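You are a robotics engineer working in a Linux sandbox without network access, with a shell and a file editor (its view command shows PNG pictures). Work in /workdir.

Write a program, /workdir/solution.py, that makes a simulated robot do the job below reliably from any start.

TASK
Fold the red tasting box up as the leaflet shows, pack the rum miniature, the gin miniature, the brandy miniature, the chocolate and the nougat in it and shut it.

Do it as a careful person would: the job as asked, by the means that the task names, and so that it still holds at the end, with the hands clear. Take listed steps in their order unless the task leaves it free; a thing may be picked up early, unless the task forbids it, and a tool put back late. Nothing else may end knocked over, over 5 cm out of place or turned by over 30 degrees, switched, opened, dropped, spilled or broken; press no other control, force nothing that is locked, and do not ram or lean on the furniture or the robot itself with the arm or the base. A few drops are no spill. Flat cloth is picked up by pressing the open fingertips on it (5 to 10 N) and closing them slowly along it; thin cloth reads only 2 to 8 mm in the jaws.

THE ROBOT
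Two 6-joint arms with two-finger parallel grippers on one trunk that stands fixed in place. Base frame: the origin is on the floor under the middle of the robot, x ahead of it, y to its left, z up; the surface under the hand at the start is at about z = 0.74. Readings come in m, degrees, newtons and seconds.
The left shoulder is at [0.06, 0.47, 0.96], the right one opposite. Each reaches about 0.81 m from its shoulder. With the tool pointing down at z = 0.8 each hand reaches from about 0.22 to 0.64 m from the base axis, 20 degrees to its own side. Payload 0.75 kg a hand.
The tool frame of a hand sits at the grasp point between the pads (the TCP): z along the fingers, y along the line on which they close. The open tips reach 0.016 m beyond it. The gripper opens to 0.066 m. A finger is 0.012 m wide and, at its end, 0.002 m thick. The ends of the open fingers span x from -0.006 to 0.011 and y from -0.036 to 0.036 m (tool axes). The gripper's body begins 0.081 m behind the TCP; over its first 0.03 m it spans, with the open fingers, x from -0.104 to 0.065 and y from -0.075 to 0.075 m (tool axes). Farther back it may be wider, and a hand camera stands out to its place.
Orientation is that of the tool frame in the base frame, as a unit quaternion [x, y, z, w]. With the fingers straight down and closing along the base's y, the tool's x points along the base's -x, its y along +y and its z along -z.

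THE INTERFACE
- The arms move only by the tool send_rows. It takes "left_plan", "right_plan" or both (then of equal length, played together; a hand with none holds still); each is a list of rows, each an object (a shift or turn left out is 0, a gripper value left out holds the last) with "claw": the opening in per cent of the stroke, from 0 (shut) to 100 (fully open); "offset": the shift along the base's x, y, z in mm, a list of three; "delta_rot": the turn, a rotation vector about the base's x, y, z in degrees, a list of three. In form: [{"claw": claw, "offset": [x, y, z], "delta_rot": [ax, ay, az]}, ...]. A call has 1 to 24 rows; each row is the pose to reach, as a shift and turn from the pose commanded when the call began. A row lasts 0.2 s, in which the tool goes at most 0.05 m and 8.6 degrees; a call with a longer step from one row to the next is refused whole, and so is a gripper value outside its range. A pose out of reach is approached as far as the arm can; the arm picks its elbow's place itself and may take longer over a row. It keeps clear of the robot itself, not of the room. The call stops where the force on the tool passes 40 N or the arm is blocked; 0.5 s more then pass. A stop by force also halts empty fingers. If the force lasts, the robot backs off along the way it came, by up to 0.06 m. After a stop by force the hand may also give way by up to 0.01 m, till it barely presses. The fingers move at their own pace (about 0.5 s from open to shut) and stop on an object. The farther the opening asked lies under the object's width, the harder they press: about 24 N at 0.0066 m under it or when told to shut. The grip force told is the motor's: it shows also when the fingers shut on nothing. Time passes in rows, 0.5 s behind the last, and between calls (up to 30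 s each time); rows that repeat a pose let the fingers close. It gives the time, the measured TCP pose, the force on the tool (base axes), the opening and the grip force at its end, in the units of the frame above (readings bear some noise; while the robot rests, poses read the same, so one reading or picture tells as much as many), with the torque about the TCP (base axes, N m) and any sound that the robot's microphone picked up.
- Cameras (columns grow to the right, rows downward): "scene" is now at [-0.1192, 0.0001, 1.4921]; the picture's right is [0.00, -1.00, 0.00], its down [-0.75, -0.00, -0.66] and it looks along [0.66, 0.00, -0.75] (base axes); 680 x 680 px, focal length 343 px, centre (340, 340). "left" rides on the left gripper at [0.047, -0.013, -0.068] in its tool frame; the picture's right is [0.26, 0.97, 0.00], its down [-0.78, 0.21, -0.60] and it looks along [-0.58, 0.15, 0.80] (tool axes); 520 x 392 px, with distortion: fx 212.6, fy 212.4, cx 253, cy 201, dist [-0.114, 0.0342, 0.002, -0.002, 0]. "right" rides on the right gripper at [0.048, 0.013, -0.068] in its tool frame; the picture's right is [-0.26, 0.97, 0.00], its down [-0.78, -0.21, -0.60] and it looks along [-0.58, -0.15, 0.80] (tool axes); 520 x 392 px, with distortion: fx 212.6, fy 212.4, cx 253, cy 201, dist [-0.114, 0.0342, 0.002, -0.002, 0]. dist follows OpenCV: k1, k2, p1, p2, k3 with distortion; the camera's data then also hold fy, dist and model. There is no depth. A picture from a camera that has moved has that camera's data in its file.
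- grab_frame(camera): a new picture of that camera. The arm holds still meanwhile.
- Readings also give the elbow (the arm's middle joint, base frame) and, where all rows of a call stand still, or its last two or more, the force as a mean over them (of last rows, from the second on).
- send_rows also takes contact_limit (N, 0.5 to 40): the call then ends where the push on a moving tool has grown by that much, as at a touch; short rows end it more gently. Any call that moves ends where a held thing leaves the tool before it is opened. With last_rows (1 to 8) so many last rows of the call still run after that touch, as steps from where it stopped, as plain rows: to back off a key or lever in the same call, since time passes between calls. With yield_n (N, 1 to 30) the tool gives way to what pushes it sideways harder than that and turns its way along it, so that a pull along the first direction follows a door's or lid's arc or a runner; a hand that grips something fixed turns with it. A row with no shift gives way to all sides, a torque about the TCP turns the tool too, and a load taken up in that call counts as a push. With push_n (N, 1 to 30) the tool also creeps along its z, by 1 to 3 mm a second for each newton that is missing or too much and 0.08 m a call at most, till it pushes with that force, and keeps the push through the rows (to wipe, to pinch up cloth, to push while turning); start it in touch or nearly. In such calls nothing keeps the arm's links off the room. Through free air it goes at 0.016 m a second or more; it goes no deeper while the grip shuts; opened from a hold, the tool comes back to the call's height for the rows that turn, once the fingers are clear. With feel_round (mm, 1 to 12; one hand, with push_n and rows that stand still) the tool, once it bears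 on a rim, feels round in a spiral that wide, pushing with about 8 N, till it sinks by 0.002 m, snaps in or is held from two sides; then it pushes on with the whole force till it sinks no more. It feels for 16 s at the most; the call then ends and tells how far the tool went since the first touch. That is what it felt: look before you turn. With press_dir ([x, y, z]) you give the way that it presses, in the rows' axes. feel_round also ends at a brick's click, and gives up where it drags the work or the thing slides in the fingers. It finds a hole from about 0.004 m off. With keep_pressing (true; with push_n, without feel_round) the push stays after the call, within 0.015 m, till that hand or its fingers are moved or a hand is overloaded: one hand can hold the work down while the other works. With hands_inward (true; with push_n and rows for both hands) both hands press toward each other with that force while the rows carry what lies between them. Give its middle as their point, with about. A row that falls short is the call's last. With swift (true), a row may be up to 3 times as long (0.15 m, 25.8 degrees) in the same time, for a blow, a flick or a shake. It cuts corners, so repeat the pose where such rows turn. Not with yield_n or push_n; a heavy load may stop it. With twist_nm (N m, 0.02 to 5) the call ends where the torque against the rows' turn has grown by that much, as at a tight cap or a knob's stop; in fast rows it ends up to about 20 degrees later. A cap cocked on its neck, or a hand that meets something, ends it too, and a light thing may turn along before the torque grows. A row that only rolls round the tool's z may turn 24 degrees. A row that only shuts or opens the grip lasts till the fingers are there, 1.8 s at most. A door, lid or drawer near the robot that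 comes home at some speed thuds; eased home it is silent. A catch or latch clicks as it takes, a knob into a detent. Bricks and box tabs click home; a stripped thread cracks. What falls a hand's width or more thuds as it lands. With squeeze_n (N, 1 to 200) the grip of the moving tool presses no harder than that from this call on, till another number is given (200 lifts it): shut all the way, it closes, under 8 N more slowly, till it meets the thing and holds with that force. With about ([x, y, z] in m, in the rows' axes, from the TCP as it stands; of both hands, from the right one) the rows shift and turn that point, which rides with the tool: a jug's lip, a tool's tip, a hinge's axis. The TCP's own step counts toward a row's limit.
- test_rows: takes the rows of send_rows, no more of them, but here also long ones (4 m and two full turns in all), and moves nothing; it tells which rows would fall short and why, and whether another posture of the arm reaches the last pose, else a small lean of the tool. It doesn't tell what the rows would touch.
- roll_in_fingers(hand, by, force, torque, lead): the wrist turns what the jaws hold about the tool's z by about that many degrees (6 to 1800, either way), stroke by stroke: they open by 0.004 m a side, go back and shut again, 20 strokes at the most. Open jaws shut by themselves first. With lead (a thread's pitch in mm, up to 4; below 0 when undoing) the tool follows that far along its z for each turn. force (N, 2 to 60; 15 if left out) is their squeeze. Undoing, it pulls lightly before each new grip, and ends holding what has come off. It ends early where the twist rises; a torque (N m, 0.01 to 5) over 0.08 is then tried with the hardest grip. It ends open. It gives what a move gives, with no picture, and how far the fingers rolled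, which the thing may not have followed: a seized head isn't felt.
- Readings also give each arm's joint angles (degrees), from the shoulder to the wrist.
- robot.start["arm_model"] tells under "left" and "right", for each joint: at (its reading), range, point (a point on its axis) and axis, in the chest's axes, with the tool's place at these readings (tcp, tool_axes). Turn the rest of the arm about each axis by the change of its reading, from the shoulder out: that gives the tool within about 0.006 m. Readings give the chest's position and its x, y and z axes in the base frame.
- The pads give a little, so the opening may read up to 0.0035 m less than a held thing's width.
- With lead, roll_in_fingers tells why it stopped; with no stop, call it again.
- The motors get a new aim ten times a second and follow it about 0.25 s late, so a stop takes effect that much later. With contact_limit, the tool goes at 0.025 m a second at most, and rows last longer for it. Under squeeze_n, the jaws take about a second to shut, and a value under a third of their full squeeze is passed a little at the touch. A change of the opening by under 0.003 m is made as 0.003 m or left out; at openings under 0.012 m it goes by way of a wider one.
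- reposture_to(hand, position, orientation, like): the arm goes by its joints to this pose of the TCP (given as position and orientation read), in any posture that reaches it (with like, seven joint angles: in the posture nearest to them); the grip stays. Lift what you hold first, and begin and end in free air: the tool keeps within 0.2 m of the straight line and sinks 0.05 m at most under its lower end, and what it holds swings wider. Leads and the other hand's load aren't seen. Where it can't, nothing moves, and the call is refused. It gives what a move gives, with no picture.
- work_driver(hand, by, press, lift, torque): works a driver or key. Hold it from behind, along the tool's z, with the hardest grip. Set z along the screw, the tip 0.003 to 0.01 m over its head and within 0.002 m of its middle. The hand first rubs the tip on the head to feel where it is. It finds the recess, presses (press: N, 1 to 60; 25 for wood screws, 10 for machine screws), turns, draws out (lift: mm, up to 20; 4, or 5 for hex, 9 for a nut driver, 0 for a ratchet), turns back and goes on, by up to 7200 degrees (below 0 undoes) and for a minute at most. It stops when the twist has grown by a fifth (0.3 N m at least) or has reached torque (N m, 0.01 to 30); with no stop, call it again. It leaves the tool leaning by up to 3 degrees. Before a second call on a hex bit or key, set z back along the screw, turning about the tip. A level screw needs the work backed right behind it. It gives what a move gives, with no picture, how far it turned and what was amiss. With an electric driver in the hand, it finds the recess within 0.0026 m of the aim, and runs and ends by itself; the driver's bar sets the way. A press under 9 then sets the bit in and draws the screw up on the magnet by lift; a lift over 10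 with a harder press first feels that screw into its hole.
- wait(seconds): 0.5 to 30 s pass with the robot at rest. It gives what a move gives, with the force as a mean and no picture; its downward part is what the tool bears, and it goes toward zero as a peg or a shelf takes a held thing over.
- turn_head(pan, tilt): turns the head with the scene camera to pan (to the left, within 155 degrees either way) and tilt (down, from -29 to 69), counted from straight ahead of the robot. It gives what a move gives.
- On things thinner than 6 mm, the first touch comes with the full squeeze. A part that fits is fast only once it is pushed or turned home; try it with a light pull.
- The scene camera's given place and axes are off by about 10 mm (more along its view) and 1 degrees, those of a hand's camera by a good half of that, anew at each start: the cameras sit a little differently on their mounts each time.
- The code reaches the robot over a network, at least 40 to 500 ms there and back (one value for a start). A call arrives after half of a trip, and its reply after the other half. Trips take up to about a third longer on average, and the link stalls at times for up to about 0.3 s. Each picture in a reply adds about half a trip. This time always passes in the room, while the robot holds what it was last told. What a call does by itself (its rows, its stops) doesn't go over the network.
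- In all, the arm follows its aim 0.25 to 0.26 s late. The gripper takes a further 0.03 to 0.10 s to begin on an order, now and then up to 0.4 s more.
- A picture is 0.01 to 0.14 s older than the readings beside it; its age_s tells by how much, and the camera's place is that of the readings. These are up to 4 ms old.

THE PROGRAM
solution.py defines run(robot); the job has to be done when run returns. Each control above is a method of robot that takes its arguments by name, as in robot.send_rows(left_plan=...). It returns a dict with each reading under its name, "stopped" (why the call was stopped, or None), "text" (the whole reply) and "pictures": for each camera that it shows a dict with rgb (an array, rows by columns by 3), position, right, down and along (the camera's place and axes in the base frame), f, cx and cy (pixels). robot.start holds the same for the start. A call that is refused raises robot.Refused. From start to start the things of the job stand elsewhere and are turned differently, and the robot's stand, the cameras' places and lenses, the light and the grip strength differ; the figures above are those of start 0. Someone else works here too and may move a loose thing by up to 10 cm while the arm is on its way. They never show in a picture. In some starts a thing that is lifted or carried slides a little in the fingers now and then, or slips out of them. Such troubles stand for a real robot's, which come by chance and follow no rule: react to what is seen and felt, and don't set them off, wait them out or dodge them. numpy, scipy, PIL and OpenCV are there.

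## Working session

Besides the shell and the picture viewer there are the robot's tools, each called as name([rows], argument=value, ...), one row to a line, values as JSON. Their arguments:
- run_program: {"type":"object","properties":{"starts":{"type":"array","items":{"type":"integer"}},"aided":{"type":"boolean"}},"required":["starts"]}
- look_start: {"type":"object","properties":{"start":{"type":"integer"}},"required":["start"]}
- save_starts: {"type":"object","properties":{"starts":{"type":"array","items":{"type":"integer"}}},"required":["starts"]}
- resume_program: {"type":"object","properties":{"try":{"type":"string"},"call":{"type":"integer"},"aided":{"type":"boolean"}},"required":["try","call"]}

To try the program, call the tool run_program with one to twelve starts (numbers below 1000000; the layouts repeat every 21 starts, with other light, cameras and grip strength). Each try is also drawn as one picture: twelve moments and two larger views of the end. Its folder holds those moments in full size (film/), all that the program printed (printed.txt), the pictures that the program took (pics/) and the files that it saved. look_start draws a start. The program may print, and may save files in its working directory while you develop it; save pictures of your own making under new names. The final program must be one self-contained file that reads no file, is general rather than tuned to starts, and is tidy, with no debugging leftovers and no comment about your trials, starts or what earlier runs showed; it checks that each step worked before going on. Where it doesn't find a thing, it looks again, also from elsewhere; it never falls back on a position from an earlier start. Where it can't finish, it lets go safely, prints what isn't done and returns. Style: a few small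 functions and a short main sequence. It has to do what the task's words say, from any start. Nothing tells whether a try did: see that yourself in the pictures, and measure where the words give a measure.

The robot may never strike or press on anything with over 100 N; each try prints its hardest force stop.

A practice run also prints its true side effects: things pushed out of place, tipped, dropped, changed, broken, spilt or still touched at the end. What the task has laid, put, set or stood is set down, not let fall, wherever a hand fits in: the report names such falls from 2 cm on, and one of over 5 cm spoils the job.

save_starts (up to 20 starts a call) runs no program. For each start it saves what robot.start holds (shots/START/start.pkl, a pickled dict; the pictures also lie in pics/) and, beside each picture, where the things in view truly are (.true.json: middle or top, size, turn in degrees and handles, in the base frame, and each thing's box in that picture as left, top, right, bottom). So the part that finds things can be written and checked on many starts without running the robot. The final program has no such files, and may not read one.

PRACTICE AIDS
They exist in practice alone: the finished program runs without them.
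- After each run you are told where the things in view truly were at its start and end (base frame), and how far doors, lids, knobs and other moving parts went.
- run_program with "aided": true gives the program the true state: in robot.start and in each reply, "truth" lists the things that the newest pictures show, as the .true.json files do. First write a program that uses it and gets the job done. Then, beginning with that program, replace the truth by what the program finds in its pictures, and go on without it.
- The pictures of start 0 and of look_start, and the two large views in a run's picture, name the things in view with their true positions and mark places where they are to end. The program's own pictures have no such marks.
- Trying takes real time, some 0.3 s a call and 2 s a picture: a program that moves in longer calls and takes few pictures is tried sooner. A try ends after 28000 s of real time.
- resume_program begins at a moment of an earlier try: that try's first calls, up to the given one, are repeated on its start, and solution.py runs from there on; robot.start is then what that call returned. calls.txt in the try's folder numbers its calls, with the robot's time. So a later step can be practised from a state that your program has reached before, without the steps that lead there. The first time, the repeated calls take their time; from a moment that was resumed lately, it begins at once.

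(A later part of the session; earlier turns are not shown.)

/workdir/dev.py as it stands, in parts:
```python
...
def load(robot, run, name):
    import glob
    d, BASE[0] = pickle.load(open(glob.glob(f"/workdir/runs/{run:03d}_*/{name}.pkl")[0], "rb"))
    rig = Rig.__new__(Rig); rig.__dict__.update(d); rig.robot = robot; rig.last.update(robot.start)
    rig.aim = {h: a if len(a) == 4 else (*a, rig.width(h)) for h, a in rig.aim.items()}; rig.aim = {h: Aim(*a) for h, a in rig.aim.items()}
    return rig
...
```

```bash
cd /workdir && cat vis.py && cat rig.py
```

```text
# ---------------------------------------------------------------- seeing
TABLE = 0.74
BOARD = 0.003


def mirrored(half):
    return half + [(-x, y) for x, y in half[::-1]]


def blank_panels():
    """name -> (parent, a point on the crease, direction away from it, outline), in mm on the flat blank."""
    panels = {
        "bottom": (None, (0, 0), (0, 1), mirrored([(101.5, -76.5), (101.5, 76.5)])),
        "front": ("bottom", (0, -76.5), (0, -1), mirrored([(102.6, -124), (102.6, -76.5)])),
        "rim": ("front", (0, -124), (0, -1), mirrored([(98.5, -131), (99, -124)])),
        "inner": ("rim", (0, -131), (0, -1), mirrored(
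            [(38.3, -177.1), (40.3, -180), (71.4, -180), (73.4, -177.1), (95.8, -177.1), (98.5, -131)])),
        "back": ("bottom", (0, 76.5), (0, 1), mirrored([(101, 76.5), (101, 124)])),
        "lid": ("back", (0, 124), (0, 1), mirrored([(97.3, 124), (97.3, 268.3)])),
        "flap": ("lid", (0, 268.3), (0, 1), mirrored([(92.2, 268.3), (80.3, 307.7)])),
    }
    for s, tag in ((1, "+"), (-1, "-")):
        for name, parent, crease, away, outline in (
            ("side", "bottom", (101.5, 0), (1, 0), [(101.5, -73.5), (149.3, -73.5), (149.3, 73.5), (101.5, 73.5)]),
            ("fore", "side" + tag, (126, -73.5), (0, -1),
             [(104.8, -132.9), (137.4, -132.9), (147.4, -112.6), (147.4, -73.5), (104.8, -73.5)]),
            ("hind", "side" + tag, (126, 73.5), (0, 1),
             [(104.8, 73.5), (147.4, 73.5), (147.4, 109.1), (137.4, 129.1), (104.8, 129.1)]),
            ("wing", "lid", (97.3, 200), (1, 0),
             [(97.3, 131.2), (107.6, 134.4), (118.4, 143.8), (127.7, 157.3), (136.8, 175.3), (136.8, 245.9), (97.3, 261.4)]),
        ):
            panels[name + tag] = (parent, (s * crease[0], crease[1]), (s * away[0], away[1]),
                                  [(s * x, y) for x, y in outline[::s]])
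    return panels


def rim_samples(outline, gap=4.0):
    """Points along an anticlockwise outline and the outward normal at each."""
    points, normals = [], []
    for a, b in zip(np.array(outline, float), np.roll(outline, -1, 0)):
        n = int(np.linalg.norm(b - a) / gap)
        points += [(*(a + (b - a) * (i + 0.5) / n) / 1000, 0) for i in range(n)]
        normals += [(*unit([b[1] - a[1], a[0] - b[0]]), 0)] * n
    return np.array(points), np.array(normals)


PANELS = blank_panels()
HINGES = list(PANELS)[1:]
RIMS = {name: rim_samples(panel[3]) for name, panel in PANELS.items()}


def panel_poses(box):
    """box = [x, y, yaw, hinge angles...] -> name: (origin, axes) that carry flat-blank points into the base frame."""
    poses = {"bottom": (np.array([box[0], box[1], TABLE + BOARD / 2]), turn(UP, box[2]))}
    for name, angle in zip(HINGES, box[3:]):
        parent, crease, away, _ = PANELS[name]
        o, R = poses[parent]
        pivot, fold = np.array([*crease, 0]) / 1000, turn([away[1], -away[0], 0], angle)
        poses[name] = (o + R @ (pivot - fold @ pivot), R @ fold)
    return poses


def project(pic, q):
    """Pixels of points given in the camera's frame; NaN outside its cone."""
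    z = np.where(q[:, 2] > 0.005, q[:, 2], np.nan)
    x, y = q[:, 0] / z, q[:, 1] / z
    k1, k2, p1, p2 = pic.get("dist", np.zeros(5))[:4]
    r2 = x * x + y * y
    g = np.where(r2 < 4, 1 + k1 * r2 + k2 * r2 * r2, np.nan)
    return np.column_stack([(x * g + 2 * p1 * x * y + p2 * (r2 + 2 * x * x)) * pic["f"] + pic["cx"] - 0.5,
                            (y * g + p1 * (r2 + 2 * y * y) + 2 * p2 * x * y) * pic.get("fy", pic["f"]) + pic["cy"] - 0.5])


def sample(image, pixels, fill=np.nan):
    at = np.nan_to_num(pixels, nan=-9)
    return map_coordinates(image, [at[..., 1], at[..., 0]], order=1, cval=fill, output=np.float32)


def find_edges(field, at, normal, reach, least):
    """Along each normal, the nearby place where the field falls most steeply (NaN where it doesn't)."""
    s = np.arange(-reach - 1.5, reach + 1.6, 0.5)
    profile = sample(field, at[:, None] + normal[:, None] * s[:, None])
    fall, s = np.nan_to_num(profile[:, :-4] - profile[:, 4:], nan=-999), s[2:-2]
    peak = (fall[:, 1:-1] >= fall[:, :-2]) & (fall[:, 1:-1] >= fall[:, 2:]) & (np.minimum(fall[:, :-2], fall[:, 2:]) > -999)
    k = 1 + (peak * fall[:, 1:-1] * np.exp(-0.5 * (s[1:-1] / reach) ** 2)).argmax(1)
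    rows = np.arange(len(k))
    a, b, c = (fall[rows, k + j] for j in (-1, 0, 1))
    offset = s[k] + 0.25 * (a - c) / np.minimum(a - 2 * b + c, -1e-6)
    return np.where(peak[rows, k - 1] & (b > least), offset, np.nan)


def fit_edges(pic, model, measure, mean, cov, reaches, start=None):
    """Robust update of an estimate (mean, cov) so that a model's edges lie on those of a picture.

    model(x) gives edge points and tangents in the camera's frame, measure(x, pixels, normals, reach) how far along
    its normal each edge really lies. Returns the estimate, its covariance and which points agree with it."""
    x, prior = np.array(mean if start is None else start, float), np.linalg.inv(cov)
    probes = np.diag(np.sqrt(np.diag(cov)) * 1e-3)
    for reach in reaches:
        points, tangents = model(x)
        at = project(pic, points)
        along = project(pic, points + 1e-4 * tangents) - at
        normal = along[:, ::-1] * [-1, 1] / np.linalg.norm(along, axis=1)[:, None]
        offset = measure(x, at, normal, reach)
        ok = np.isfinite(offset)
        J = np.column_stack([((project(pic, model(x + e)[0][ok]) - at[ok]) * normal[ok]).sum(1) / e.sum() for e in probes])
        J, r, step = np.nan_to_num(J), offset[ok], np.zeros(len(x))
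        for scale in reach * np.array([0.6, 0.4, 0.25, 0.25]):
            w = (1 + ((r - J @ step) / scale) ** 2) ** -2 / (2 * scale) ** 2
            info = prior + J.T @ (J * w[:, None])
            step = np.linalg.solve(info, J.T @ (w * r) + prior @ (mean - x))
        x = x + step
    ok[ok] = np.abs(r - J @ step) < 1.0
    return x, np.linalg.inv(info), ok


def nudged(pose, error):
    """A pose moved by error = [shift in m, turn in degrees about its own origin]."""
    return pose[0] + error[:3], Rot.from_rotvec(np.radians(error[3:])).as_matrix() @ pose[1]


def camera_pose(pic):
    return np.array(pic["position"]), frame(pic["along"], y=pic["down"])


def finger_edges(opening):
    """Points and tangents along the two fingers' outlines as a hand camera sees them, in the tool frame."""
    points, tangents = [], []
    for s in (1, -1):
        for a, b, n in (((15.28, 15.09, -14), (9.11, 2.37, 16), 20), ((9.11, 0, 16), (-0.57, 0, 16.05), 4),
                        ((-0.57, 0, 16.05), (-18.57, 4.95, -34), 25)):
            a, b = ((np.array(v) / 1000 + [0, opening / 2, 0]) * [1, s, 1] for v in (a, b))
            points += [a + (b - a) * (i + 0.8) / (n + 0.6) for i in range(n)]
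            tangents += [s * unit(b - a)] * n
    return np.array(points), np.array(tangents)


def find_mount(pic, nominal, opening):
    """Where a hand's camera really sits in the tool frame, from the outline of the open fingers."""
    points, tangents = finger_edges(opening)
    field = -60 * np.log(pic["rgb"].max(2).astype(np.float32) + 30)

    def model(x):
        p, R = nudged(nominal, x)
        return (points - p) @ R, tangents @ R

    x, _, ok = fit_edges(pic, model, lambda x, at, n, reach: find_edges(field, at, n, reach, 9), np.zeros(6),
                         np.diag(np.square([0.004, 0.004, 0.006, 0.3, 0.3, 0.3])), (30, 24, 16, 9, 5, 3, 2))
    return nudged(nominal, x), ok.mean()


def redness(pic):
    """How red each pixel is; NaN on and beside the robot's black parts, which hide edges."""
    rgb = pic["rgb"].astype(np.float32)
    red = rgb[..., 0] - rgb[..., 1:].mean(2)
    size = 7 if "dist" in pic else 3
    dark = cv2.morphologyEx(((rgb.max(2) < 85) & (red < 20)).astype(np.uint8), cv2.MORPH_OPEN, np.ones((size, size)))
    return np.where(cv2.dilate(dark, np.ones((size, size))) > 0, np.nan, red)


def box_edges(box, eye):
    """Points and tangents along all panels' rims, in the frame of a camera at eye = (place, axes)."""
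    points, tangents = [], []
    for name, (o, R) in panel_poses(box).items():
        at, out = RIMS[name]
        facing = np.sign((eye[0] - o) @ R[:, 2])
        points.append((o + at @ R.T + facing * BOARD / 2 * R[:, 2] - eye[0]) @ eye[1])
        tangents.append(facing * np.cross(UP, out) @ R.T @ eye[1])
    return np.vstack(points), np.vstack(tangents)


def silhouette(pic, at):
    mask = np.zeros(pic["rgb"].shape[:2], np.uint8)
    for rim in np.split(at, np.cumsum([len(r[0]) for r in RIMS.values()])[:-1]):
        rim = rim[np.isfinite(rim[:, 0])]
        if len(rim) > 2:
            cv2.fillPoly(mask, [np.round(rim * 16).astype(np.int32)], 1, shift=4)
    return cv2.morphologyEx(mask, cv2.MORPH_CLOSE, np.ones((3, 3)))


def outline_measure(pic):
    field = redness(pic)

    def measure(x, at, normal, reach):
        free = sample(silhouette(pic, at), at + 2.5 * normal, 1) < 0.5
        return np.where(free, find_edges(field, at, normal, reach, 18), np.nan)
    return measure

# ---------------------------------------------------------------- the robot
FRICTION = np.array([0.22, 0.87, 0.55, 0.25, 0.15, 0.38])
SOFTNESS = np.array([0.45, 0.25, 0.22, 0.8, 0.36, 1.5])
OPEN = 0.066
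Aim = namedtuple("Aim", "place axes opening load", defaults=(None, np.zeros(6)))
NB = 3 + len(HINGES)
PART = {"box": slice(0, NB), "left": slice(NB, NB + 9), "right": slice(NB + 9, NB + 18), "scene": slice(NB + 18, NB + 24)}


def in_short_steps(start, rows):
    out, (p0, R0) = [], start
    for p, R, opening in rows:
        rv = rotvec(R @ R0.T)
        n = int(max(np.linalg.norm(p - p0) / 0.047, np.linalg.norm(rv) / 8.2)) + 1
        out += [(p0 + t * (p - p0), spun(t * rv) @ R0, opening) for t in np.arange(1, n + 1) / n]
        p0, R0 = p, R
    return out


class Rig:
    """The robot, with a running estimate of the box and of the arms' and cameras' errors."""

    def __init__(self, robot):
        self.robot, self.last = robot, dict(robot.start)
        self.x = np.zeros(NB + 24)
        arm = [1, 1, 1.5, 2.5, 2.5, 3, 0.004, 0.004, 0.003]
        self.cov = np.diag(np.square(np.r_[0.01, 0.01, 2, [0.01] * len(HINGES), arm, arm, [0.01] * 3, [0.8] * 3]))
        self.cmd = {h: self.read(h) for h in HANDS}
        self.aim = {h: Aim(*self.read(h), self.width(h)) for h in HANDS}
        self.lead = {h: np.zeros(6) for h in HANDS}
        self.bias = {h: droop(h, self.q(h)) for h in HANDS}
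        self.nominal, self.mount, self.seen_at = {}, {}, {h: self.q(h) for h in HANDS}
        for h in HANDS:
            pic, (p, R) = robot.start["pictures"][h], self.read(h)
            c, C = camera_pose(pic)
            self.nominal[h] = (c - p) @ R, R.T @ C
            self.mount[h], _ = find_mount(pic, self.nominal[h], self.width(h))

    @property
    def box(self):
        return self.x[PART["box"]]

    def take(self, reply):
        self.last.update(reply)
        return reply

    def read(self, h):
        return np.array(self.last[h + "_position"]), Rot.from_quat(self.last[h + "_orientation"]).as_matrix()

    def q(self, h):
        told = np.delete(self.last[h + "_joint angles"], 2)
        q = joints(h, *self.read(h), told)
        return told if q is None or np.abs(q - told).max() > 0.3 else q

    def width(self, h):
        return self.last[h + "_grip_width"]

    def force(self, h):
        return np.array(self.last[h + "_wrist_force"])

    def true_pose(self, h, q, x=None):
        error = (self.x if x is None else x)[PART[h]]
        p, R = links(h, q + error[:6])[2]
        return p + error[6:], R

    def pose(self, h):
        return self.true_pose(h, self.q(h))

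    def doubt(self, **sigmas):
        for name, sigma in sigmas.items():
            i = ["x", "y", "yaw"].index(name) if name in ("x", "y", "yaw") else 3 + HINGES.index(name)
            self.cov[i, i] += sigma ** 2

    def eye(self, camera, pic):
        """The true pose of the camera that took a picture, as a function of the estimate."""
        c, C = camera_pose(pic)
        if camera == "scene":
            return lambda x: nudged((c, C), x[PART["scene"]])
        R = C @ self.nominal[camera][1].T
        told = self.q(camera)
        q = joints(camera, c - R @ self.nominal[camera][0], R, told)
        q = told if q is None or np.abs(q - told).max() > 2 else q
        moved = min(1.0, np.abs(q - self.seen_at[camera]).max() / 15 + 0.1)
        self.cov[PART[camera], PART[camera]] += moved * np.diag(np.square([0.03] * 3 + [0.12] * 3 + [0.0005] * 3))
        self.seen_at[camera] = q

        def pose(x):
            p, R = self.true_pose(camera, q, x)
            return p + R @ self.mount[camera][0], R @ self.mount[camera][1]
        return pose

    def look(self, camera):
        return self.take(self.robot.grab_frame(camera=camera))["pictures"][camera]

    def see(self, camera, reaches=(12, 7, 4, 2.5, 2), pic=None):
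        pic = pic or self.look(camera)
        eye = self.eye(camera, pic)
        self.x, self.cov, ok = fit_edges(pic, lambda x: box_edges(x[PART["box"]], eye(x)), outline_measure(pic),
                                         self.x, self.cov, reaches)
        self.fitted = pic, eye(self.x), ok
        return ok.sum()

    def motor_angles(self, h, p, R, near):
        error = self.x[PART[h]]
        q = joints(h, p - error[6:], R, near + error[:6])
        if q is None:
            raise Failed(f"the {h} hand can't reach {np.round(p, 3)}")
        return q - error[:6]

    def rows(self, h, path, step, swing):
        """Commanded poses that take the true tool along a path, allowing for droop, load and joint friction."""
        last, out = self.aim[h], []
        q0 = self.motor_angles(h, last.place, last.axes, self.q(h))
        for aim in path:
            aim = aim._replace(opening=last.opening) if aim.opening is None else aim
            rv = rotvec(aim.axes @ last.axes.T)
            n = int(max(np.linalg.norm(aim.place - last.place) / step, np.linalg.norm(rv) / swing,
                        np.linalg.norm(aim.load - last.load) / 5)) + 1
            for t in np.arange(1, n + 1) / n:
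                place, opening, load = (a + t * (b - a) for a, b in (
                    (last.place, aim.place), (last.opening, aim.opening), (last.load, aim.load)))
                q = self.motor_angles(h, place, spun(t * rv) @ last.axes, q0)
                self.lead[h] = np.clip(self.lead[h] + 10 * (q - q0), -FRICTION, FRICTION)
                give = SOFTNESS * joint_torques(h, q, load) - droop(h, q)
                out.append((*links(h, q + give + self.bias[h] + self.lead[h])[2], opening))
                q0 = q
            last = aim
        self.aim[h] = last
        return in_short_steps(self.cmd[h], out)

    def move(self, step=0.03, swing=6.0, free=True, left=None, right=None, **options):
        """Plays each hand's path of aims; False if the robot cut it short."""
        before = {h: self.q(h) for h in HANDS}
        plans = {h: self.rows(h, path, step, swing) for h, path in zip(HANDS, (left, right)) if path}
        n = max(map(len, plans.values()))
        plans = {h: rows + rows[-1:] * (n - len(rows)) for h, rows in plans.items()}
        for k in range(0, n, 24):
            reply = self.take(self.robot.send_rows(**options, **{h + "_plan": [
                dict(offset=((p - self.cmd[h][0]) * 1000).tolist(), delta_rot=rotvec(R @ self.cmd[h][1].T).tolist(),
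                     claw=float(np.clip(100 * opening / OPEN, 0, 100))) for p, R, opening in rows[k:k + 24]]
                for h, rows in plans.items()}))
            if reply["stopped"] or "out of reach" in reply["text"]:
                print("STOP", reply["stopped"], [l for l in reply["text"].split("\n") if "reach" in l])
                for h, rows in plans.items():
                    self.cmd[h], self.aim[h] = self.read(h), Aim(*self.pose(h), rows[k][2])
                return False
            self.cmd.update({h: rows[k:k + 24][-1][:2] for h, rows in plans.items()})
        for h in plans if free else ():
            q = self.q(h)
            miss = self.motor_angles(h, *self.aim[h][:2], q) - q
            self.bias[h] += miss * np.where(np.abs(q - before[h]) > 0.15, [0.5, 0.7, 0.5, 0.4, 0.4, 0.4], 0.2)
        return True

    def go(self, h, *path, **options):
        return self.move(**{h: list(path)}, **options)

    def way(self, h, aim):
        """A straight way to an aim on which the wrist turns within its range."""
        start, q = self.aim[h], self.q(h)
        q0, q1 = (self.motor_angles(h, a.place, a.axes, q) for a in (start, aim))
        return [aim._replace(place=start.place + t * (aim.place - start.place), axes=self.true_pose(h, q0 + t * (q1 - q0))[1])
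                for t in (0.25, 0.5, 0.75, 1)]

    def settle(self, h, aim, within=0.0012):
        for _ in range(5):
            self.go(h, aim, step=0.006, swing=2)
            if np.linalg.norm(self.pose(h)[0] - aim.place) < within:
                break


class Failed(Exception):
    pass
```

```bash
cd /workdir && cat fold.py dev.py steps.py e19.py e22.py mk sheet.py dry.py
```

```text
# ---------------------------------------------------------------- folding
TIP = np.array([0.0042, 0, 0.016])
Crease = namedtuple("Crease", "at out facing width")


def sind(a):
    return np.sin(np.radians(a))


def cosd(a):
    return np.cos(np.radians(a))


def straddle(crease, inset, tilt, opening, rise=0.0, press=0.0, twist=0.0, shove=0.0):
    """The hand across a crease: one fingertip on the board inset from it, the body tilted inward."""
    R = frame(crease.out * sind(tilt) - UP * cosd(tilt), x=crease.facing)
    tip = crease.at - inset * crease.out + UP * (BOARD / 2 + rise + 0.0024 * sind(tilt))
    place = tip + (crease.out * cosd(tilt) + UP * sind(tilt)) * opening / 2 - R @ TIP
    force = -UP * press - crease.out * shove
    return Aim(place, R, opening, np.r_[force, np.cross(tip - place, force) + twist * np.cross(crease.out, UP)])


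def span(crease, inset, tilt, angle):
    """The opening at which the outer finger of a straddling hand touches a panel raised by angle."""
    r = np.linspace(0, crease.width, 30)
    u, z = r * cosd(angle) + BOARD / 2 * sind(angle) + inset, r * sind(angle) - BOARD / 2 * (cosd(angle) + 1)
    along, up = u * cosd(tilt) + z * sind(tilt), z * cosd(tilt) - u * sind(tilt) - 0.0024 * sind(tilt)
    return max(np.where(up > -0.002, along - 0.1 * up, 0).max(), 0)


def pinch(crease, angle, reach, opening=0.0, press=0.0, twist=0.0):
    """The hand over the edge of a panel raised by angle, with the fingertips on its faces at reach from the crease."""
    along = crease.out * cosd(angle) + UP * sind(angle)
    R = frame(-along, x=crease.facing)
    place = crease.at + reach * along - R @ TIP
    force = -UP * press
    return Aim(place, R, opening, np.r_[force, np.cross(crease.at - place, force) + twist * np.cross(crease.out, UP)])

# ---- dev helpers
import pickle
np.set_printoptions(precision=4, suppress=True, linewidth=200)
DOWN = np.diag([-1.0, 1.0, -1.0])
TN = {"left side":"side-","right side":"side+","left front ear":"fore-","right front ear":"fore+","left back ear":"hind-","right back ear":"hind+","front wall":"front","wall top":"rim","inner wall":"inner","back wall":"back","lid":"lid","lid flap":"flap","left lid wing":"wing-","right lid wing":"wing+"}
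def truth(rig):
    return {TN.get(n, n): t for t in rig.last.get("truth", []) for n in [t["name"].replace("red tasting ", "").replace("box ", "")]}
def angles(rig):
    T = truth(rig)
    s = " ".join(f"{n}={t['now']:.0f}" for n, t in sorted(T.items()) if "now" in t and abs(t["now"]) > 0.5)
    if "box" in T:
        b = T["box"]; s += f" | {b['centre']} {b['yaw']:.0f} {b.get('tilt')}"
    return s
def onbox(rig, p):
    return (p - [rig.box[0], rig.box[1], TABLE]) @ turn(UP, rig.box[2])
def say(rig, h, tag=""):
    p, R = rig.pose(h); c, C = rig.aim[h][:2]
    print(f"{tag} {h[0]} p={np.round(onbox(rig,p)*1000,1)} e={np.round((p-c)@turn(UP, rig.box[2])*1000,1)} r={np.round(rotvec(R@C.T),1)} F={rig.force(h)} w={rig.width(h)*1000:.1f} {angles(rig)}")
def radial(h, p, tilt=0.0, spin=0.0):
    d = np.array([p[0]-SHOULDER[h][0], p[1]-SHOULDER[h][1], 0.0]); d = unit(d)
    z = -UP*np.cos(np.radians(tilt)) + d*np.sin(np.radians(tilt))
    return frame(z, y=np.cross(UP, d)) @ turn(UP, spin)
LOG = []
_take = Rig.take
def _t(self, reply):
    r = _take(self, reply)
    LOG.append(({k: v for k, v in reply.items() if k != "pictures"}, dict(self.cmd)))
    for l in reply["text"].split("\n"):
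        if "sound" in l or "heard" in l or "click" in l: print("SOUND", l)
    return r
Rig.take = _t
def dump():
    pickle.dump(LOG, open("log.pkl", "wb"))
def boxframe(rig):
    R = turn(UP, rig.box[2]); c = np.array([*rig.box[:2], TABLE])
    return (lambda *v: c + R @ np.array(v)), R
def lean(d, deg):
    return -UP*np.cos(np.radians(deg)) + unit(d)*np.sin(np.radians(deg))
_see = Rig.see
NS = [0]; LOUD = []
def _s(self, camera, *a, **k):
    n = _see(self, camera, *a, **k)
    pic, eye, ok = self.fitted
    im = np.ascontiguousarray(pic["rgb"][:, :, ::-1]); u = project(pic, box_edges(self.box, eye)[0]); k = 1
    if camera == "scene":
        c = np.nanmean(u, 0).astype(int); c = np.clip(c, 135, 540); im = cv2.resize(im[c[1]-98:c[1]+98, c[0]-130:c[0]+130], None, fx=2, fy=2, interpolation=cv2.INTER_CUBIC); u = (u - c + [130.5, 98.5])*2 - 0.5
    for a, o in zip(u, ok):
        if np.isfinite(a[0]) and abs(a).max() < 2000: cv2.circle(im, tuple((a*16).astype(int).tolist()), 10, (0,255,0) if o else (255,128,0), -1, cv2.LINE_AA, 4)
    NS[0] += 1
    cv2.imwrite(f"{NS[0]:03d}_{camera[0]}.jpg", im if camera == "scene" else im[::-1, ::-1])
    if n < 60 or LOUD: print(f"see{NS[0]} {camera} n={n} box={self.box[:3]}", " ".join(f"{m}={a:.0f}" for m, a in zip(HINGES, self.box[3:]) if abs(a) > 1), "| true", angles(self))
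    return n
Rig.see = _s
def init_truth(rig):
    b = truth(rig)["box"]; rig.x[:3] = [*b["centre"][:2], b["yaw"]]
WIDE = (30, 22, 14, 8, 4, 2.5, 2)
def save(rig, name):
    pickle.dump(({**{k: v for k, v in rig.__dict__.items() if k not in ("robot", "fitted")}, "aim": {h: tuple(a) for h, a in rig.aim.items()}}, len(LOG) + BASE[0]), open(name + ".pkl", "wb"))
    print("CHECKPOINT", name, len(LOG) + BASE[0])
BASE = [0]
def load(robot, run, name):
    import glob
    d, BASE[0] = pickle.load(open(glob.glob(f"/workdir/runs/{run:03d}_*/{name}.pkl")[0], "rb"))
    rig = Rig.__new__(Rig); rig.__dict__.update(d); rig.robot = robot; rig.last.update(robot.start)
    rig.aim = {h: a if len(a) == 4 else (*a, rig.width(h)) for h, a in rig.aim.items()}; rig.aim = {h: Aim(*a) for h, a in rig.aim.items()}
    return rig
def about(pose, pivot, T):
    return pivot + T @ (pose[0] - pivot), T @ pose[1]
def tips(rig, h, corner=0.0042):
    p, R = rig.pose(h)
    t = np.array([onbox(rig, p + R @ [corner, s * rig.width(h) / 2, 0.016]) * 1000 for s in (1, -1)])
    return f"{np.round(t[0],1)} {np.round(t[1],1)} F {rig.force(h)} g {rig.last[h+'_grasp_force']} w {rig.width(h)*1000:.1f} {angles(rig).split('|')[0]}"
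def sync(rig):
    for n, t in truth(rig).items():
        if n in HINGES: rig.x[3+HINGES.index(n)] = t["now"]
def track(rig, cams, reaches=(8, 4, 2.5, 2)):
    b = truth(rig).get("box")
    if b: rig.x[:2] = b["centre"][:2]; rig.x[2] = b["yaw"]
    for i, s in enumerate((0.0007, 0.0007, 0.5)): rig.cov[i, :] = rig.cov[:, i] = 0; rig.cov[i, i] = s * s
    sync(rig)
    for c in cams: rig.see(c, reaches)
def side_crease(rig, s, y):
    B, RB = boxframe(rig)
    return Crease(B(s*0.1015, y, BOARD/2), s*RB[:,0], -RB[:,1], 0.0478)
def T(rig, n): return truth(rig)[n]["now"] if n in truth(rig) else rig.box[3+HINGES.index(n)]
def lift(rig, h, get, a0):
    c = get(); w = 0.009 + c.width*cosd(a0)
    rig.go(h, straddle(c, 0.005, 0, w, 0.05), straddle(c, 0.005, 0, w, 0.025)); track(rig, [h]); c = get()
    low = -3 if a0 < 6 else 0
    rig.settle(h, straddle(c, 0.005, low/2, w, 0.004))
    a = straddle(c, 0.005, low, w, press=20, shove=2); a = a._replace(load=a.load*[1,1,1,0.6,0.6,0.6])
    rig.go(h, a, a, *[a._replace(opening=0)]*3, free=False, squeeze_n=13)
    for tilt in (14, 28, 42):
        ok = rig.go(h, straddle(c, 0.0, tilt, rig.width(h), press=21, twist=0.25, shove=5)._replace(opening=0), free=False, swing=2.5); print(tilt, f"w{rig.width(h)*1000:.0f}", angles(rig).split("|")[0], end="; ")
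        if not ok or rig.last[h+"_grasp_force"] < 4 or rig.width(h) < 0.008: break
    else: rig.take(rig.robot.wait(seconds=3))
    p, R = rig.pose(h)
    rig.go(h, Aim(p+UP*0.003, R, 0), *[Aim(p+UP*0.004, R, OPEN)]*3, Aim(p+UP*0.05, R), free=False, squeeze_n=200)
    print("after", angles(rig))
def slide(rig, h, x, y, yaw):
    B, RB = boxframe(rig); R = frame(-UP, x=-RB[:,1]); p = B(-0.02,-0.04,BOARD) - R@TIP; ld = np.r_[-14*UP,0,0,0]
    rig.go(h, Aim(p+UP*0.03, R, OPEN), Aim(p+UP*0.003, R), Aim(p, R, None, ld), free=False)
    Tn = turn(UP, yaw-rig.box[2]); p = np.array([x,y,0]) + Tn @ (p - [*rig.box[:2], 0])
    rig.go(h, Aim(p, Tn@R, None, ld), free=False, step=0.01, swing=2); print("slid", tips(rig,h), angles(rig))
    rig.go(h, Aim(p+UP*0.05, Tn@R), free=False); track(rig, [h])
def carry(rig, h, x, y, yaw):
    a = rig.aim[h]; Tn = turn(UP, yaw-rig.box[2])
    p = np.array([x,y,0]) + Tn @ (a.place - [*rig.box[:2], 0])
    rig.go(h, Aim(a.place+UP*0.002, a.axes), Aim(p+UP*0.002, Tn @ a.axes), Aim(p, Tn @ a.axes), step=0.015, swing=3, free=False)
    rig.x[:3] = x, y, yaw; print("carried", tips(rig,h), angles(rig))
def bend(rig, h, get, a0, hold, to=None):
    c = get(); inset = -0.010*cosd(a0); rise = 0.010*sind(a0); w = min(OPEN, 0.012 + c.width*cosd(a0))
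    rig.go(h, straddle(c, inset+0.006, 0, w, 0.05)); track(rig, [h]); c = get()
    rig.settle(h, straddle(c, inset+0.006, 0, w, rise+0.002))
    rig.go(h, *[rig.aim[h]._replace(opening=0)]*3, free=False, squeeze_n=22)
    for a in (90, 105, 120, 137):
        rig.go(h, pinch(c, a, 0.013, press=7, twist=0.2), free=False, swing=4)
        if a == 105 and to: track(rig, []); carry(rig, h, *to); c = get()
    rig.take(rig.robot.wait(seconds=hold)); print("held", angles(rig))
    rig.go(h, pinch(c, 115, 0.013, press=4), pinch(c, 100, 0.013, press=2), free=False)
def release(rig, h):
    a = rig.aim[h]
    rig.go(h, *[Aim(a.place, a.axes, 0.04)]*3, Aim(a.place+UP*0.06, a.axes), free=False, squeeze_n=200); print("released", angles(rig))
def fold_side(rig, h, s, y, hold, to=None):
    name = "side+" if s > 0 else "side-"; get = lambda: side_crease(rig, s, y)
    for k in range(4):
        if T(rig, name) > 24: break
        lift(rig, h, get, T(rig, name))
    else: raise Failed("no lift")
    bend(rig, h, get, T(rig, name), hold, to)

def hold(rig, h, x, y, P=12):
    B, RB = boxframe(rig); R = frame(-UP, x=RB[:,1]*(1 if h == "left" else -1)); p = B(x,y,BOARD) - R@TIP
    rig.go(h, *rig.way(h, Aim(p+UP*0.09, R, OPEN)), Aim(p+UP*0.004, R)); rig.go(h, Aim(p, R, None, np.r_[-P*UP,0,0,0]), free=False)
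def unhold(rig, h):
    p, R = rig.pose(h); rig.go(h, Aim(p+UP*0.002, R), Aim(p+UP*0.10, R), free=False)
def ear_aim(rig, s, e, a, flip, opening, rise=0.0, off=0.0):
    B, RB = boxframe(rig); d = RB @ [-s*sind(a), e*cosd(a), 0]
    R = frame(-UP, x=flip*d)
    return Aim(B(s*(0.1015+off), e*0.0735, 0.032+rise) + 0.035*d - R@[0.002,0,0.016], R, opening)
def fold_ear(rig, h, s, e, top, wait):
    name = ("fore" if e < 0 else "hind") + ("+" if s > 0 else "-")
    def room(flip):
        q = np.array([joints(h, *ear_aim(rig, s, e, a, flip, 0)[:2])[5] for a in range(0, 160, 10)])
        return -abs(q).max()
    flip = max((1, -1), key=room)
    rig.go(h, *rig.way(h, ear_aim(rig, s, e, 0, flip, 0.03, 0.05, 0.006))); track(rig, [h])
    rig.settle(h, ear_aim(rig, s, e, 0, flip, 0.03, 0.02, 0.006), 0.002)
    rig.go(h, ear_aim(rig, s, e, 0, flip, 0.03, 0, 0.005), *[ear_aim(rig, s, e, 0, flip, 0, 0, 0.004)]*3, free=False, squeeze_n=20); print(name, f"w{rig.width(h)*1000:.1f}", end="; ")
    for part in ((10, 30, 50, 70, 90), (110, 130, top)):
        rig.go(h, *[ear_aim(rig, s, e, a, flip, 0) for a in part], free=False, swing=7); print(part[-1], f"w{rig.width(h)*1000:.1f}", rig.force(h), angles(rig).split("|")[0], end="; ")
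    rig.take(rig.robot.wait(seconds=wait))
    rig.go(h, *[ear_aim(rig, s, e, a, flip, 0) for a in (130, 110, 92)], *[ear_aim(rig, s, e, 90, flip, 0.03)]*3, ear_aim(rig, s, e, 90, flip, 0.03, 0.06), free=False, swing=7, squeeze_n=200)
    print("\n  ->", angles(rig))
def lift(rig, h, get, a0):
    c = get(); w = 0.009 + c.width*cosd(a0)
    rig.go(h, straddle(c, 0.005, 0, w, 0.05), straddle(c, 0.005, 0, w, 0.025)); track(rig, [h]); c = get()
    low = -3 if a0 < 6 else 0
    rig.settle(h, straddle(c, 0.005, low/2, w, 0.004))
    a = straddle(c, 0.005, low, w, press=20); a = a._replace(load=a.load*[1,1,1,0.6,0.6,0.6])
    rig.go(h, a, a, *[a._replace(opening=0)]*3, free=False, squeeze_n=14); print("shut", tips(rig,h))
    for tilt in (14, 28, 42):
        ok = rig.go(h, straddle(c, 0.0, tilt, rig.width(h), press=18, twist=0.25, shove=3)._replace(opening=0), free=False, swing=2.5); print(tilt, tips(rig,h))
        if not ok or rig.last[h+"_grasp_force"] < 4 or rig.width(h) < 0.008: break
    else: rig.take(rig.robot.wait(seconds=3))
    p, R = rig.pose(h)
    rig.go(h, Aim(p+UP*0.003, R, 0), *[Aim(p+UP*0.004, R, OPEN)]*3, Aim(p+UP*0.05, R), free=False, squeeze_n=200)
    print("after", angles(rig))
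def slide(rig, h, x, y, yaw):
    B, RB = boxframe(rig); R = frame(-UP, x=-RB[:,1]); p = B(-0.02,-0.04,BOARD) - R@TIP; ld = np.r_[-14*UP,0,0,0]
    rig.go(h, Aim(p+UP*0.03, R, OPEN), Aim(p+UP*0.003, R), Aim(p, R, None, ld), free=False)
    Tn = turn(UP, yaw-rig.box[2]); p = np.array([x,y,0]) + Tn @ (p - [*rig.box[:2], 0])
    rig.go(h, Aim(p, Tn@R, None, ld), free=False, step=0.01, swing=2); print("slid", tips(rig,h), angles(rig))
    rig.go(h, Aim(p+UP*0.05, Tn@R), free=False); track(rig, [h])
def carry(rig, h, x, y, yaw):
    a = rig.aim[h]; Tn = turn(UP, yaw-rig.box[2])
    p = np.array([x,y,0]) + Tn @ (a.place - [*rig.box[:2], 0])
    rig.go(h, Aim(a.place+UP*0.002, a.axes), Aim(p+UP*0.002, Tn @ a.axes), Aim(p, Tn @ a.axes), step=0.015, swing=3, free=False)
    rig.x[:3] = x, y, yaw; print("carried", tips(rig,h), angles(rig))
def bend(rig, h, get, a0, hold, to=None):
    c = get(); inset = -0.010*cosd(a0); rise = 0.010*sind(a0); w = min(OPEN, 0.012 + c.width*cosd(a0))
    rig.go(h, straddle(c, inset+0.006, 0, w, 0.05)); track(rig, [h]); c = get()
    rig.settle(h, straddle(c, inset+0.006, 0, w, rise+0.002)); print("down", tips(rig,h))
    rig.go(h, *[rig.aim[h]._replace(opening=0)]*3, free=False, squeeze_n=22); print("shut", tips(rig,h))
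    for a in (90, 105, 120, 137):
        rig.go(h, pinch(c, a, 0.013, press=7, twist=0.2), free=False, swing=4); print(a, tips(rig,h), rig.last[h+"_wrist_torque"])
        if a == 105 and to: track(rig, []); carry(rig, h, *to); c = get()
    rig.take(rig.robot.wait(seconds=hold)); print("held", angles(rig))
    rig.go(h, pinch(c, 115, 0.013, press=4), pinch(c, 100, 0.013, press=2), free=False); print(tips(rig,h))
def release(rig, h):
    a = rig.aim[h]
    rig.go(h, *[Aim(a.place, a.axes, 0.04)]*3, Aim(a.place+UP*0.06, a.axes), free=False, squeeze_n=200); print("released", angles(rig))
def fold_side(rig, h, s, y, hold, to=None):
    name = "side+" if s > 0 else "side-"; get = lambda: side_crease(rig, s, y)
    for k in range(4):
        if T(rig, name) > 24: break
        lift(rig, h, get, T(rig, name))
    else: raise Failed("no lift")
    bend(rig, h, get, T(rig, name), hold, to)
def run(robot):
    rig = Rig(robot); init_truth(rig); track(rig, [])
    for c in ("scene", "left", "right"):
        rig.see(c, WIDE, robot.start["pictures"][c])
    rig.move(left=[Aim(np.array([0.33,0.4,1.0]), DOWN)], right=[Aim(np.array([0.36,-0.15,0.9]), frame(-UP, x=[0,-1,0]))]); rig.see("right", WIDE)
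    slide(rig, "right", 0.405, -0.06, 0)
    fold_side(rig, "right", -1, -0.02, 10, (0.39,-0.04,0))
    carry(rig, "right", 0.35, -0.02, 0)
    release(rig, "right"); save(rig, "a")
    fold_side(rig, "right", 1, -0.035, 25)
    release(rig, "right"); save(rig, "b"); dump()

def run(robot):
    rig = load(robot, 32, "a"); track(rig, [])
    slide(rig, "right", 0.335, -0.11, 0)
    fold_side(rig, "right", 1, -0.03, 20)
    carry(rig, "right", 0.345, -0.02, 0)
    release(rig, "right"); track(rig, ["right"]); save(rig, "a")
    hold(rig, "left", 0, 0.2); track(rig, ["left"])
    fold_ear(rig, "right", 1, -1, 150, 2)
    fold_ear(rig, "right", -1, -1, 150, 8)
    save(rig, "b"); unhold(rig, "left")
    hold(rig, "right", 0, -0.15)
    fold_ear(rig, "left", 1, 1, 150, 5)
    fold_ear(rig, "left", -1, 1, 150, 5)
    unhold(rig, "right"); track(rig, ["scene", "left", "right"]); save(rig, "c"); dump()
#!/bin/sh
cd /workdir; cat lib.py vis.py rig.py fold.py dev.py "$@" > solution.py; python3 -m py_compile solution.py
import cv2, numpy as np,glob,sys
# usage: sheet.py run cols scale sel [crop x0,y0,x1,y1]   sel: python slice or comma list of substrings
run=sorted(glob.glob(f'runs/{int(sys.argv[1]):03d}_*'))[0];cols=int(sys.argv[2]);sc=float(sys.argv[3]);sel=sys.argv[4]
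fs=sorted(glob.glob(run+'/pics/*.png'))
kind=None
if '@' in sel: kind,sel=sel.split('@')
if kind=='hand': fs=[f for f in fs if 'scene' not in f]
elif kind=='film': fs=sorted(glob.glob(run+'/film/*.png'))
elif kind=='own': fs=sorted(glob.glob(run+'/*.jpg'))
elif kind: fs=[f for f in fs if kind in f]
if ':' in sel: fs=eval('fs['+sel+']')
else: fs=[f for f in fs if any(f.split('/')[-1].startswith(s) for s in sel.split(','))]
ims=[]
for f in fs:
    i=cv2.imread(f)
    if 'scene' in f or kind=='film':
        x0,y0,x1,y1=map(int,sys.argv[5].split(',')) if len(sys.argv)>5 else (210,250,470,446)
        i=i[y0:y1,x0:x1]; k=520/(x1-x0); i=cv2.resize(i,None,fx=k,fy=k,interpolation=cv2.INTER_CUBIC)
    elif kind!='own': i=i[::-1,::-1]
    i=cv2.resize(i,None,fx=sc,fy=sc,interpolation=cv2.INTER_CUBIC if sc>1 else cv2.INTER_AREA)
    cv2.putText(i,f.split('/')[-1][:-4],(4,16),0,0.55,(0,255,255),1,cv2.LINE_AA);ims.append(i)
H=max(i.shape[0] for i in ims);W=max(i.shape[1] for i in ims)
ims=[np.pad(i,((0,H-i.shape[0]),(0,W-i.shape[1]),(0,0))) for i in ims]
while len(ims)%cols: ims.append(np.zeros_like(ims[0]))
cv2.imwrite('v/a.png',np.vstack([np.hstack(ims[k:k+cols]) for k in range(0,len(ims),cols)]))
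"""kinematic dry run of solution.py: dry.py START"""
import sys,pickle,json,runpy,numpy as np,os
from scipy.spatial.transform import Rotation as Rot
G=runpy.run_path('solution.py');s=int(sys.argv[1])
class Mock:
    class Refused(Exception): pass
    def __init__(m):
        m.start=pickle.load(open(f'shots/{s}/start.pkl','rb'))
        m.start['truth']=json.load(open(f'shots/{s}/pics/000_scene.true.json'))['things'];m.r=dict(m.start);m.n=0;m.worst={}
    def send_rows(m,left_plan=None,right_plan=None,**k):
        m.n+=1
        for h,pl in (('left',left_plan),('right',right_plan)):
            if not pl: continue
            p0=np.array(m.r[h+'_position']);R0=Rot.from_quat(m.r[h+'_orientation']);pp,pR=p0,R0;q=np.delete(m.r[h+'_joint angles'],2)
            for w in pl:
                p=p0+np.array(w['offset'])/1000;R=Rot.from_rotvec(np.radians(w['delta_rot']))*R0
                assert np.linalg.norm(p-pp)<0.05 and np.degrees((R*pR.inv()).magnitude())<8.6,('step',m.n);pp,pR=p,R
                qn=G['joints'](h,p,R.as_matrix(),q);L=G['LIMITS']
                if (qn<L[:,0]).any() or (qn>L[:,1]).any() or abs(qn-q).max()>30 or qn[2]<22: print('!! call',m.n,h,np.round(qn),np.round(abs(qn-q).max()))
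                q=qn
                if 'claw' in w: m.r[h+'_grip_width']=w['claw']*0.00066
            m.r[h+'_position']=p.tolist();m.r[h+'_orientation']=R.as_quat().tolist();m.r[h+'_joint angles']=np.insert(q,2,0).tolist()
        return dict(m.r,text='',stopped=None)
    def grab_frame(m,camera): return dict(text='',stopped=None,pictures=m.start['pictures'])
    def wait(m,seconds): return dict(m.r,text='',stopped=None)
    def turn_head(m,**k): return dict(m.r,text='',stopped=None)
G['run'].__globals__['track']=lambda *a,**k:None
G['Rig'].see=lambda *a,**k:100
G['run'].__globals__['say']=lambda *a,**k:None
os.makedirs('/tmp/dry',exist_ok=True);m=Mock();os.chdir('/tmp/dry');G['run'](m);print('dry ok',m.n,'calls')
```

View /workdir/start0/pics/000_scene.png

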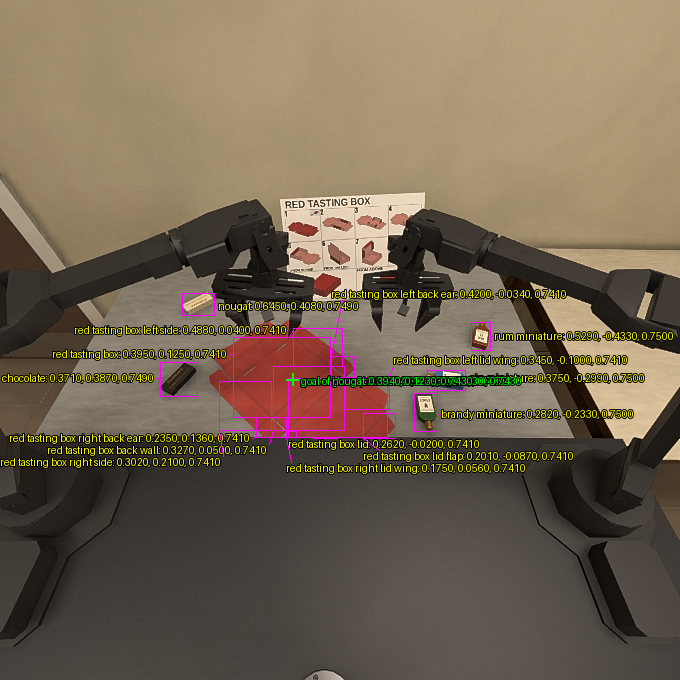

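```bash
cd /workdir && ls runs/034_start8 runs/034_start8/film | head -60; tail -30 runs/034_start8/printed.txt; cat shots/8/pics/000_scene.true.json | python3 -c "
import json,sys
d=json.load(sys.stdin)
for t in d['things']: print(t)"; ls v
```

```text
runs/034_start8:
001_r.jpg
002_r.jpg
003_r.jpg
004_r.jpg
005_r.jpg
006_r.jpg
007_l.jpg
008_r.jpg
009_r.jpg
010_l.jpg
011_l.jpg
012_s.jpg
013_l.jpg
014_r.jpg
a.pkl
b.pkl
c.pkl
calls.txt
film
film.png
log.pkl
pics
printed.txt
solution.py

runs/034_start8/film:
00_96s.png
01_109s.png
02_126s.png
03_141s.png
04_160s.png
05_178s.png
06_188s.png
07_229s.png
08_256s.png
09_292s.png
10_326s.png
11_341s.png
slid [ -71.1 -131.     3.6] [  -5.4 -129.7    3.5] F [1.6 5.3 2.8] g 0.0 w 65.7 fore-=-1 hind-=-1 side-=80  fore-=-1 hind-=-1 side-=80 | [0.339, -0.071, 0.742] 0 0
14 w49 fore+=1 fore-=-1 side+=17 side-=80 ; 28 w16 fore+=1 fore-=-1 side+=4 side-=80 ; after fore+=1 fore-=-1 side+=4 side-=80 | [0.328, -0.07, 0.742] -2 0
14 w45 fore+=1 fore-=-1 side+=20 side-=80 ; 28 w44 fore+=1 fore-=-1 side+=33 side-=80 ; 42 w44 fore+=1 fore-=-1 side+=47 side-=80 ; after fore+=1 fore-=-1 side+=23 side-=80 | [0.314, -0.071, 0.742] -1 0
14 w41 fore+=1 side+=37 side-=80 ; 28 w41 fore+=1 side+=52 side-=80 ; 42 w40 fore+=1 fore-=-1 side+=66 side-=80 ; after fore-=-1 side+=64 side-=80 | [0.326, -0.067, 0.742] -2 0
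held fore+=-3 fore-=-1 hind+=-3 side+=137 side-=80 | [0.326, -0.069, 0.741] -1 0
carried [ 97.1 -29.2  14.5] [ 99.1 -29.2  14.8] F [-3.3 -4.6  1.3] g 28.1 w 2.0 fore+=-1 fore-=-1 hind+=-1 side+=100 side-=80  fore+=-1 fore-=-1 hind+=-1 side+=100 side-=80 | [0.344, -0.019, 0.742] 0 0
released fore+=-1 fore-=-1 hind+=-1 side+=81 side-=80 | [0.344, -0.019, 0.742] 0 0
CHECKPOINT a 107
fore+ w2.3; 90 w2.0 [-3.6 -3.1  2.7] fore+=90 side+=91 ; 150 w2.0 [-4.4 -4.9  3.8] fore+=151 side+=92 ; 
  -> fore+=85 hind-=-1 side+=82 | [0.345, -0.02, 0.742] 0 0
see9 right n=56 box=[ 0.3453 -0.0197  0.0816] side+=81 fore+=-1 hind+=-1 side-=80 fore-=-1 hind-=-1 | true fore-=-1 hind-=-1 side-=80 | [0.345, -0.02, 0.742] 0 0
fore- w2.6; 90 w2.3 [-4.1 -4.9  2.9] fore-=91 side-=90 ; 150 w2.0 [-3.8 -6.8  1.4] fore-=150 side-=93 ; 
  -> back=-1 fore-=89 side-=81 | [0.345, -0.02, 0.742] 0 0
CHECKPOINT b 134
hind+ w2.6; 90 w2.3 [-7.7  7.7  7.7] fore+=85 fore-=89 hind+=91 side+=90 ; 150 w2.3 [-9.  11.1  6.1] fore+=85 fore-=89 hind+=152 side+=90 ; 
  -> fore+=85 fore-=89 hind+=89 side+=82 | [0.346, -0.02, 0.742] 0 0
see11 left n=41 box=[ 0.3458 -0.0204  0.328 ] side+=81 fore+=85 hind+=-1 side-=81 fore-=89 hind-=-1 | true fore+=85 fore-=89 hind-=-1 side-=81 | [0.346, -0.02, 0.742] 0 0
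hind- w2.3; 90 w2.3 [-6.5  8.7  3.3] fore+=85 fore-=89 hind+=89 hind-=91 side-=91 ; 150 w2.3 [-8.3 14.3  7.9] fore+=85 fore-=89 hind+=89 hind-=149 side-=92 ; 
  -> fore+=85 fore-=89 hind+=89 hind-=87 side-=81 | [0.346, -0.02, 0.742] 0 0
CHECKPOINT c 165
{'name': 'red tasting box', 'centre': [0.461, -0.058, 0.741], 'size': [0.203, 0.153, 0.003], 'yaw': 7.0, 'tilt': 0, 'foot_top_z': [0.74, 0.743], 'box': [317, 303, 378, 361]}
{'name': 'rum miniature', 'centre': [0.403, -0.472, 0.75], 'size': [0.042, 0.093, 0.02], 'yaw': -166.0, 'tilt': 0, 'foot_top_z': [0.74, 0.76], 'box': [469, 332, 502, 351]}
{'name': 'red tasting box inside', 'top': [0.46, -0.056, 0.743], 'size': [0.176, 0.116], 'yaw': 7.0}
{'name': 'gin miniature', 'centre': [0.594, -0.274, 0.75], 'size': [0.042, 0.093, 0.02], 'yaw': -63.0, 'tilt': 0, 'foot_top_z': [0.74, 0.76], 'box': [399, 285, 423, 309]}
{'name': 'brandy miniature', 'centre': [0.32, -0.268, 0.75], 'size': [0.042, 0.093, 0.02], 'yaw': 177.0, 'tilt': 0, 'foot_top_z': [0.74, 0.76], 'box': [406, 358, 442, 374]}
{'name': 'chocolate', 'centre': [0.566, 0.335, 0.749], 'size': [0.085, 0.036, 0.019], 'yaw': 4.0, 'tilt': 0, 'foot_top_z': [0.74, 0.759], 'box': [214, 294, 229, 318]}
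{'name': 'nougat', 'centre': [0.46, 0.41, 0.749], 'size': [0.085, 0.036, 0.019], 'yaw': 108.0, 'tilt': 0, 'foot_top_z': [0.74, 0.759], 'box': [173, 322, 206, 342]}
{'name': 'red tasting box left front ear', 'centre': [0.348, -0.175, 0.741], 'handles': [[0.361, -0.196, 0.741]], 'moves': 'turns', 'axis': [-0.99, -0.12, 0.0], 'pivot': [0.344, -0.146, 0.741], 'now': -0.0, 'shut_open': [90.0, 0.0], 'box': [377, 352, 401, 368]}
{'name': 'red tasting box left back ear', 'centre': [0.324, 0.026, 0.741], 'handles': [[0.331, 0.048, 0.741]], 'moves': 'turns', 'axis': [0.99, 0.12, 0.0], 'pivot': [0.327, 0.0, 0.741], 'now': 0.0, 'shut_open': [90.0, 0.0], 'box': [307, 362, 329, 377]}
{'name': 'red tasting box left lid wing', 'centre': [0.322, 0.126, 0.741], 'handles': [[0.307, 0.135, 0.741]], 'moves': 'turns', 'axis': [-0.12, 0.99, 0.0], 'pivot': [0.341, 0.125, 0.741], 'now': 0.0, 'shut_open': [90.0, 0.0], 'box': [260, 362, 306, 380]}
{'name': 'red tasting box inner wall', 'centre': [0.479, -0.212, 0.741], 'handles': [[0.481, -0.227, 0.741]], 'moves': 'turns', 'axis': [-0.99, -0.12, 0.0], 'pivot': [0.477, -0.188, 0.741], 'now': -0.0, 'shut_open': [90.0, 0.0], 'box': [381, 301, 411, 351]}
{'name': 'red tasting box wall top', 'centre': [0.476, -0.185, 0.741], 'moves': 'turns', 'axis': [-0.99, -0.12, 0.0], 'pivot': [0.476, -0.182, 0.741], 'now': -0.0, 'shut_open': [90.0, 0.0], 'box': [379, 302, 396, 351]}
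{'name': 'red tasting box back wall', 'centre': [0.449, 0.042, 0.741], 'moves': 'turns', 'axis': [0.99, 0.12, 0.0], 'pivot': [0.451, 0.018, 0.741], 'now': -0.0, 'shut_open': [90.0, 0.0], 'box': [302, 308, 325, 363]}
{'name': 'red tasting box lid', 'centre': [0.437, 0.137, 0.741], 'moves': 'turns', 'axis': [0.99, 0.12, 0.0], 'pivot': [0.446, 0.066, 0.741], 'now': 0.0, 'shut_open': [90.0, 0.0], 'box': [257, 311, 308, 369]}
{'name': 'red tasting box front wall', 'centre': [0.473, -0.158, 0.741], 'moves': 'turns', 'axis': [-0.99, -0.12, 0.0], 'pivot': [0.47, -0.134, 0.741], 'now': -0.0, 'shut_open': [90.0, 0.0], 'box': [364, 301, 395, 355]}
{'name': 'red tasting box left side', 'centre': [0.336, -0.073, 0.741], 'moves': 'turns', 'axis': [-0.12, 0.99, 0.0], 'pivot': [0.36, -0.07, 0.741], 'now': 0.0, 'shut_open': [90.0, 0.0], 'box': [326, 354, 381, 375]}
a.png
all0.png
all1.png
left.png
right.png
s0.png
tmpl.png
```

View /workdir/runs/034_start8/film/11_341s.png

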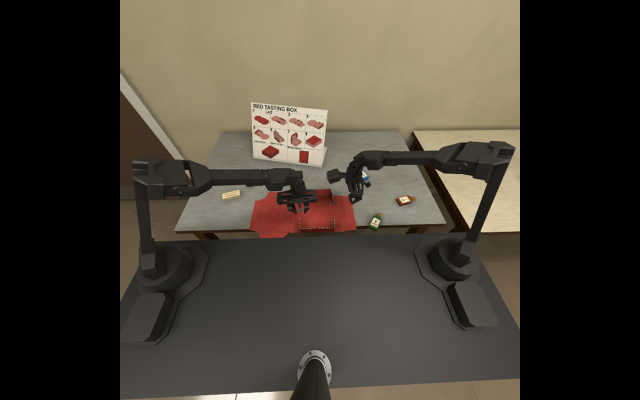

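```bash
cd /workdir && python3 sheet.py 34 3 1 own@-3: && python3 lay.py; cat lay.py
```

```text
exec(open('lib.py').read()); exec(open('vis.py').read())
import json
S=330
def px(p): return (int((0.68-p[1])*S*0.75), int((0.80-p[0])*S*0.75))
ims=[]
for s in range(21):
    T=json.load(open(f'shots/{s}/pics/000_scene.true.json'))['things']; im=np.full((180,340,3),255,np.uint8)
    b=[t for t in T if t['name']=='red tasting box'][0]; m=1 if abs(b['yaw'])<90 else -1
    for box,col,th in (([*b['centre'][:2],b['yaw']],(150,150,255),-1),([0.35,-0.02*m,90-90*m],(0,0,0),1)):
        for n,(o,R) in panel_poses(np.r_[box,np.zeros(14)]).items():
            pts=np.array([px(o+R@np.array([x,y,0])/1000) for x,y in PANELS[n][3]])
            cv2.fillPoly(im,[pts],col) if th<0 else cv2.polylines(im,[pts],True,col,1)
    for t in T:
        if 'box' in t['name']: continue
        R=turn(UP,t['yaw']); pts=np.array([px(t['centre']+R@(np.array(t['size'])*[a,c,0]/2)) for a,c in ((1,1),(1,-1),(-1,-1),(-1,1))])
        cv2.fillPoly(im,[pts],(0,140,0) if 'mini' in t['name'] else (200,100,0))
    for h in HANDS: cv2.circle(im,px(SHOULDER[h]),int(0.596*S*0.75),(200,200,200),1)
    cv2.putText(im,f"{s}: {b['centre'][:2]} {b['yaw']}",(4,14),0,0.42,(0,0,0),1); cv2.rectangle(im,(0,0),(339,179),(0,0,0),1); ims.append(im)
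ims+=[ims[0]*0]*3
cv2.imwrite('v/a.png',np.vstack([np.hstack(ims[k:k+4]) for k in range(0,24,4)]))
```

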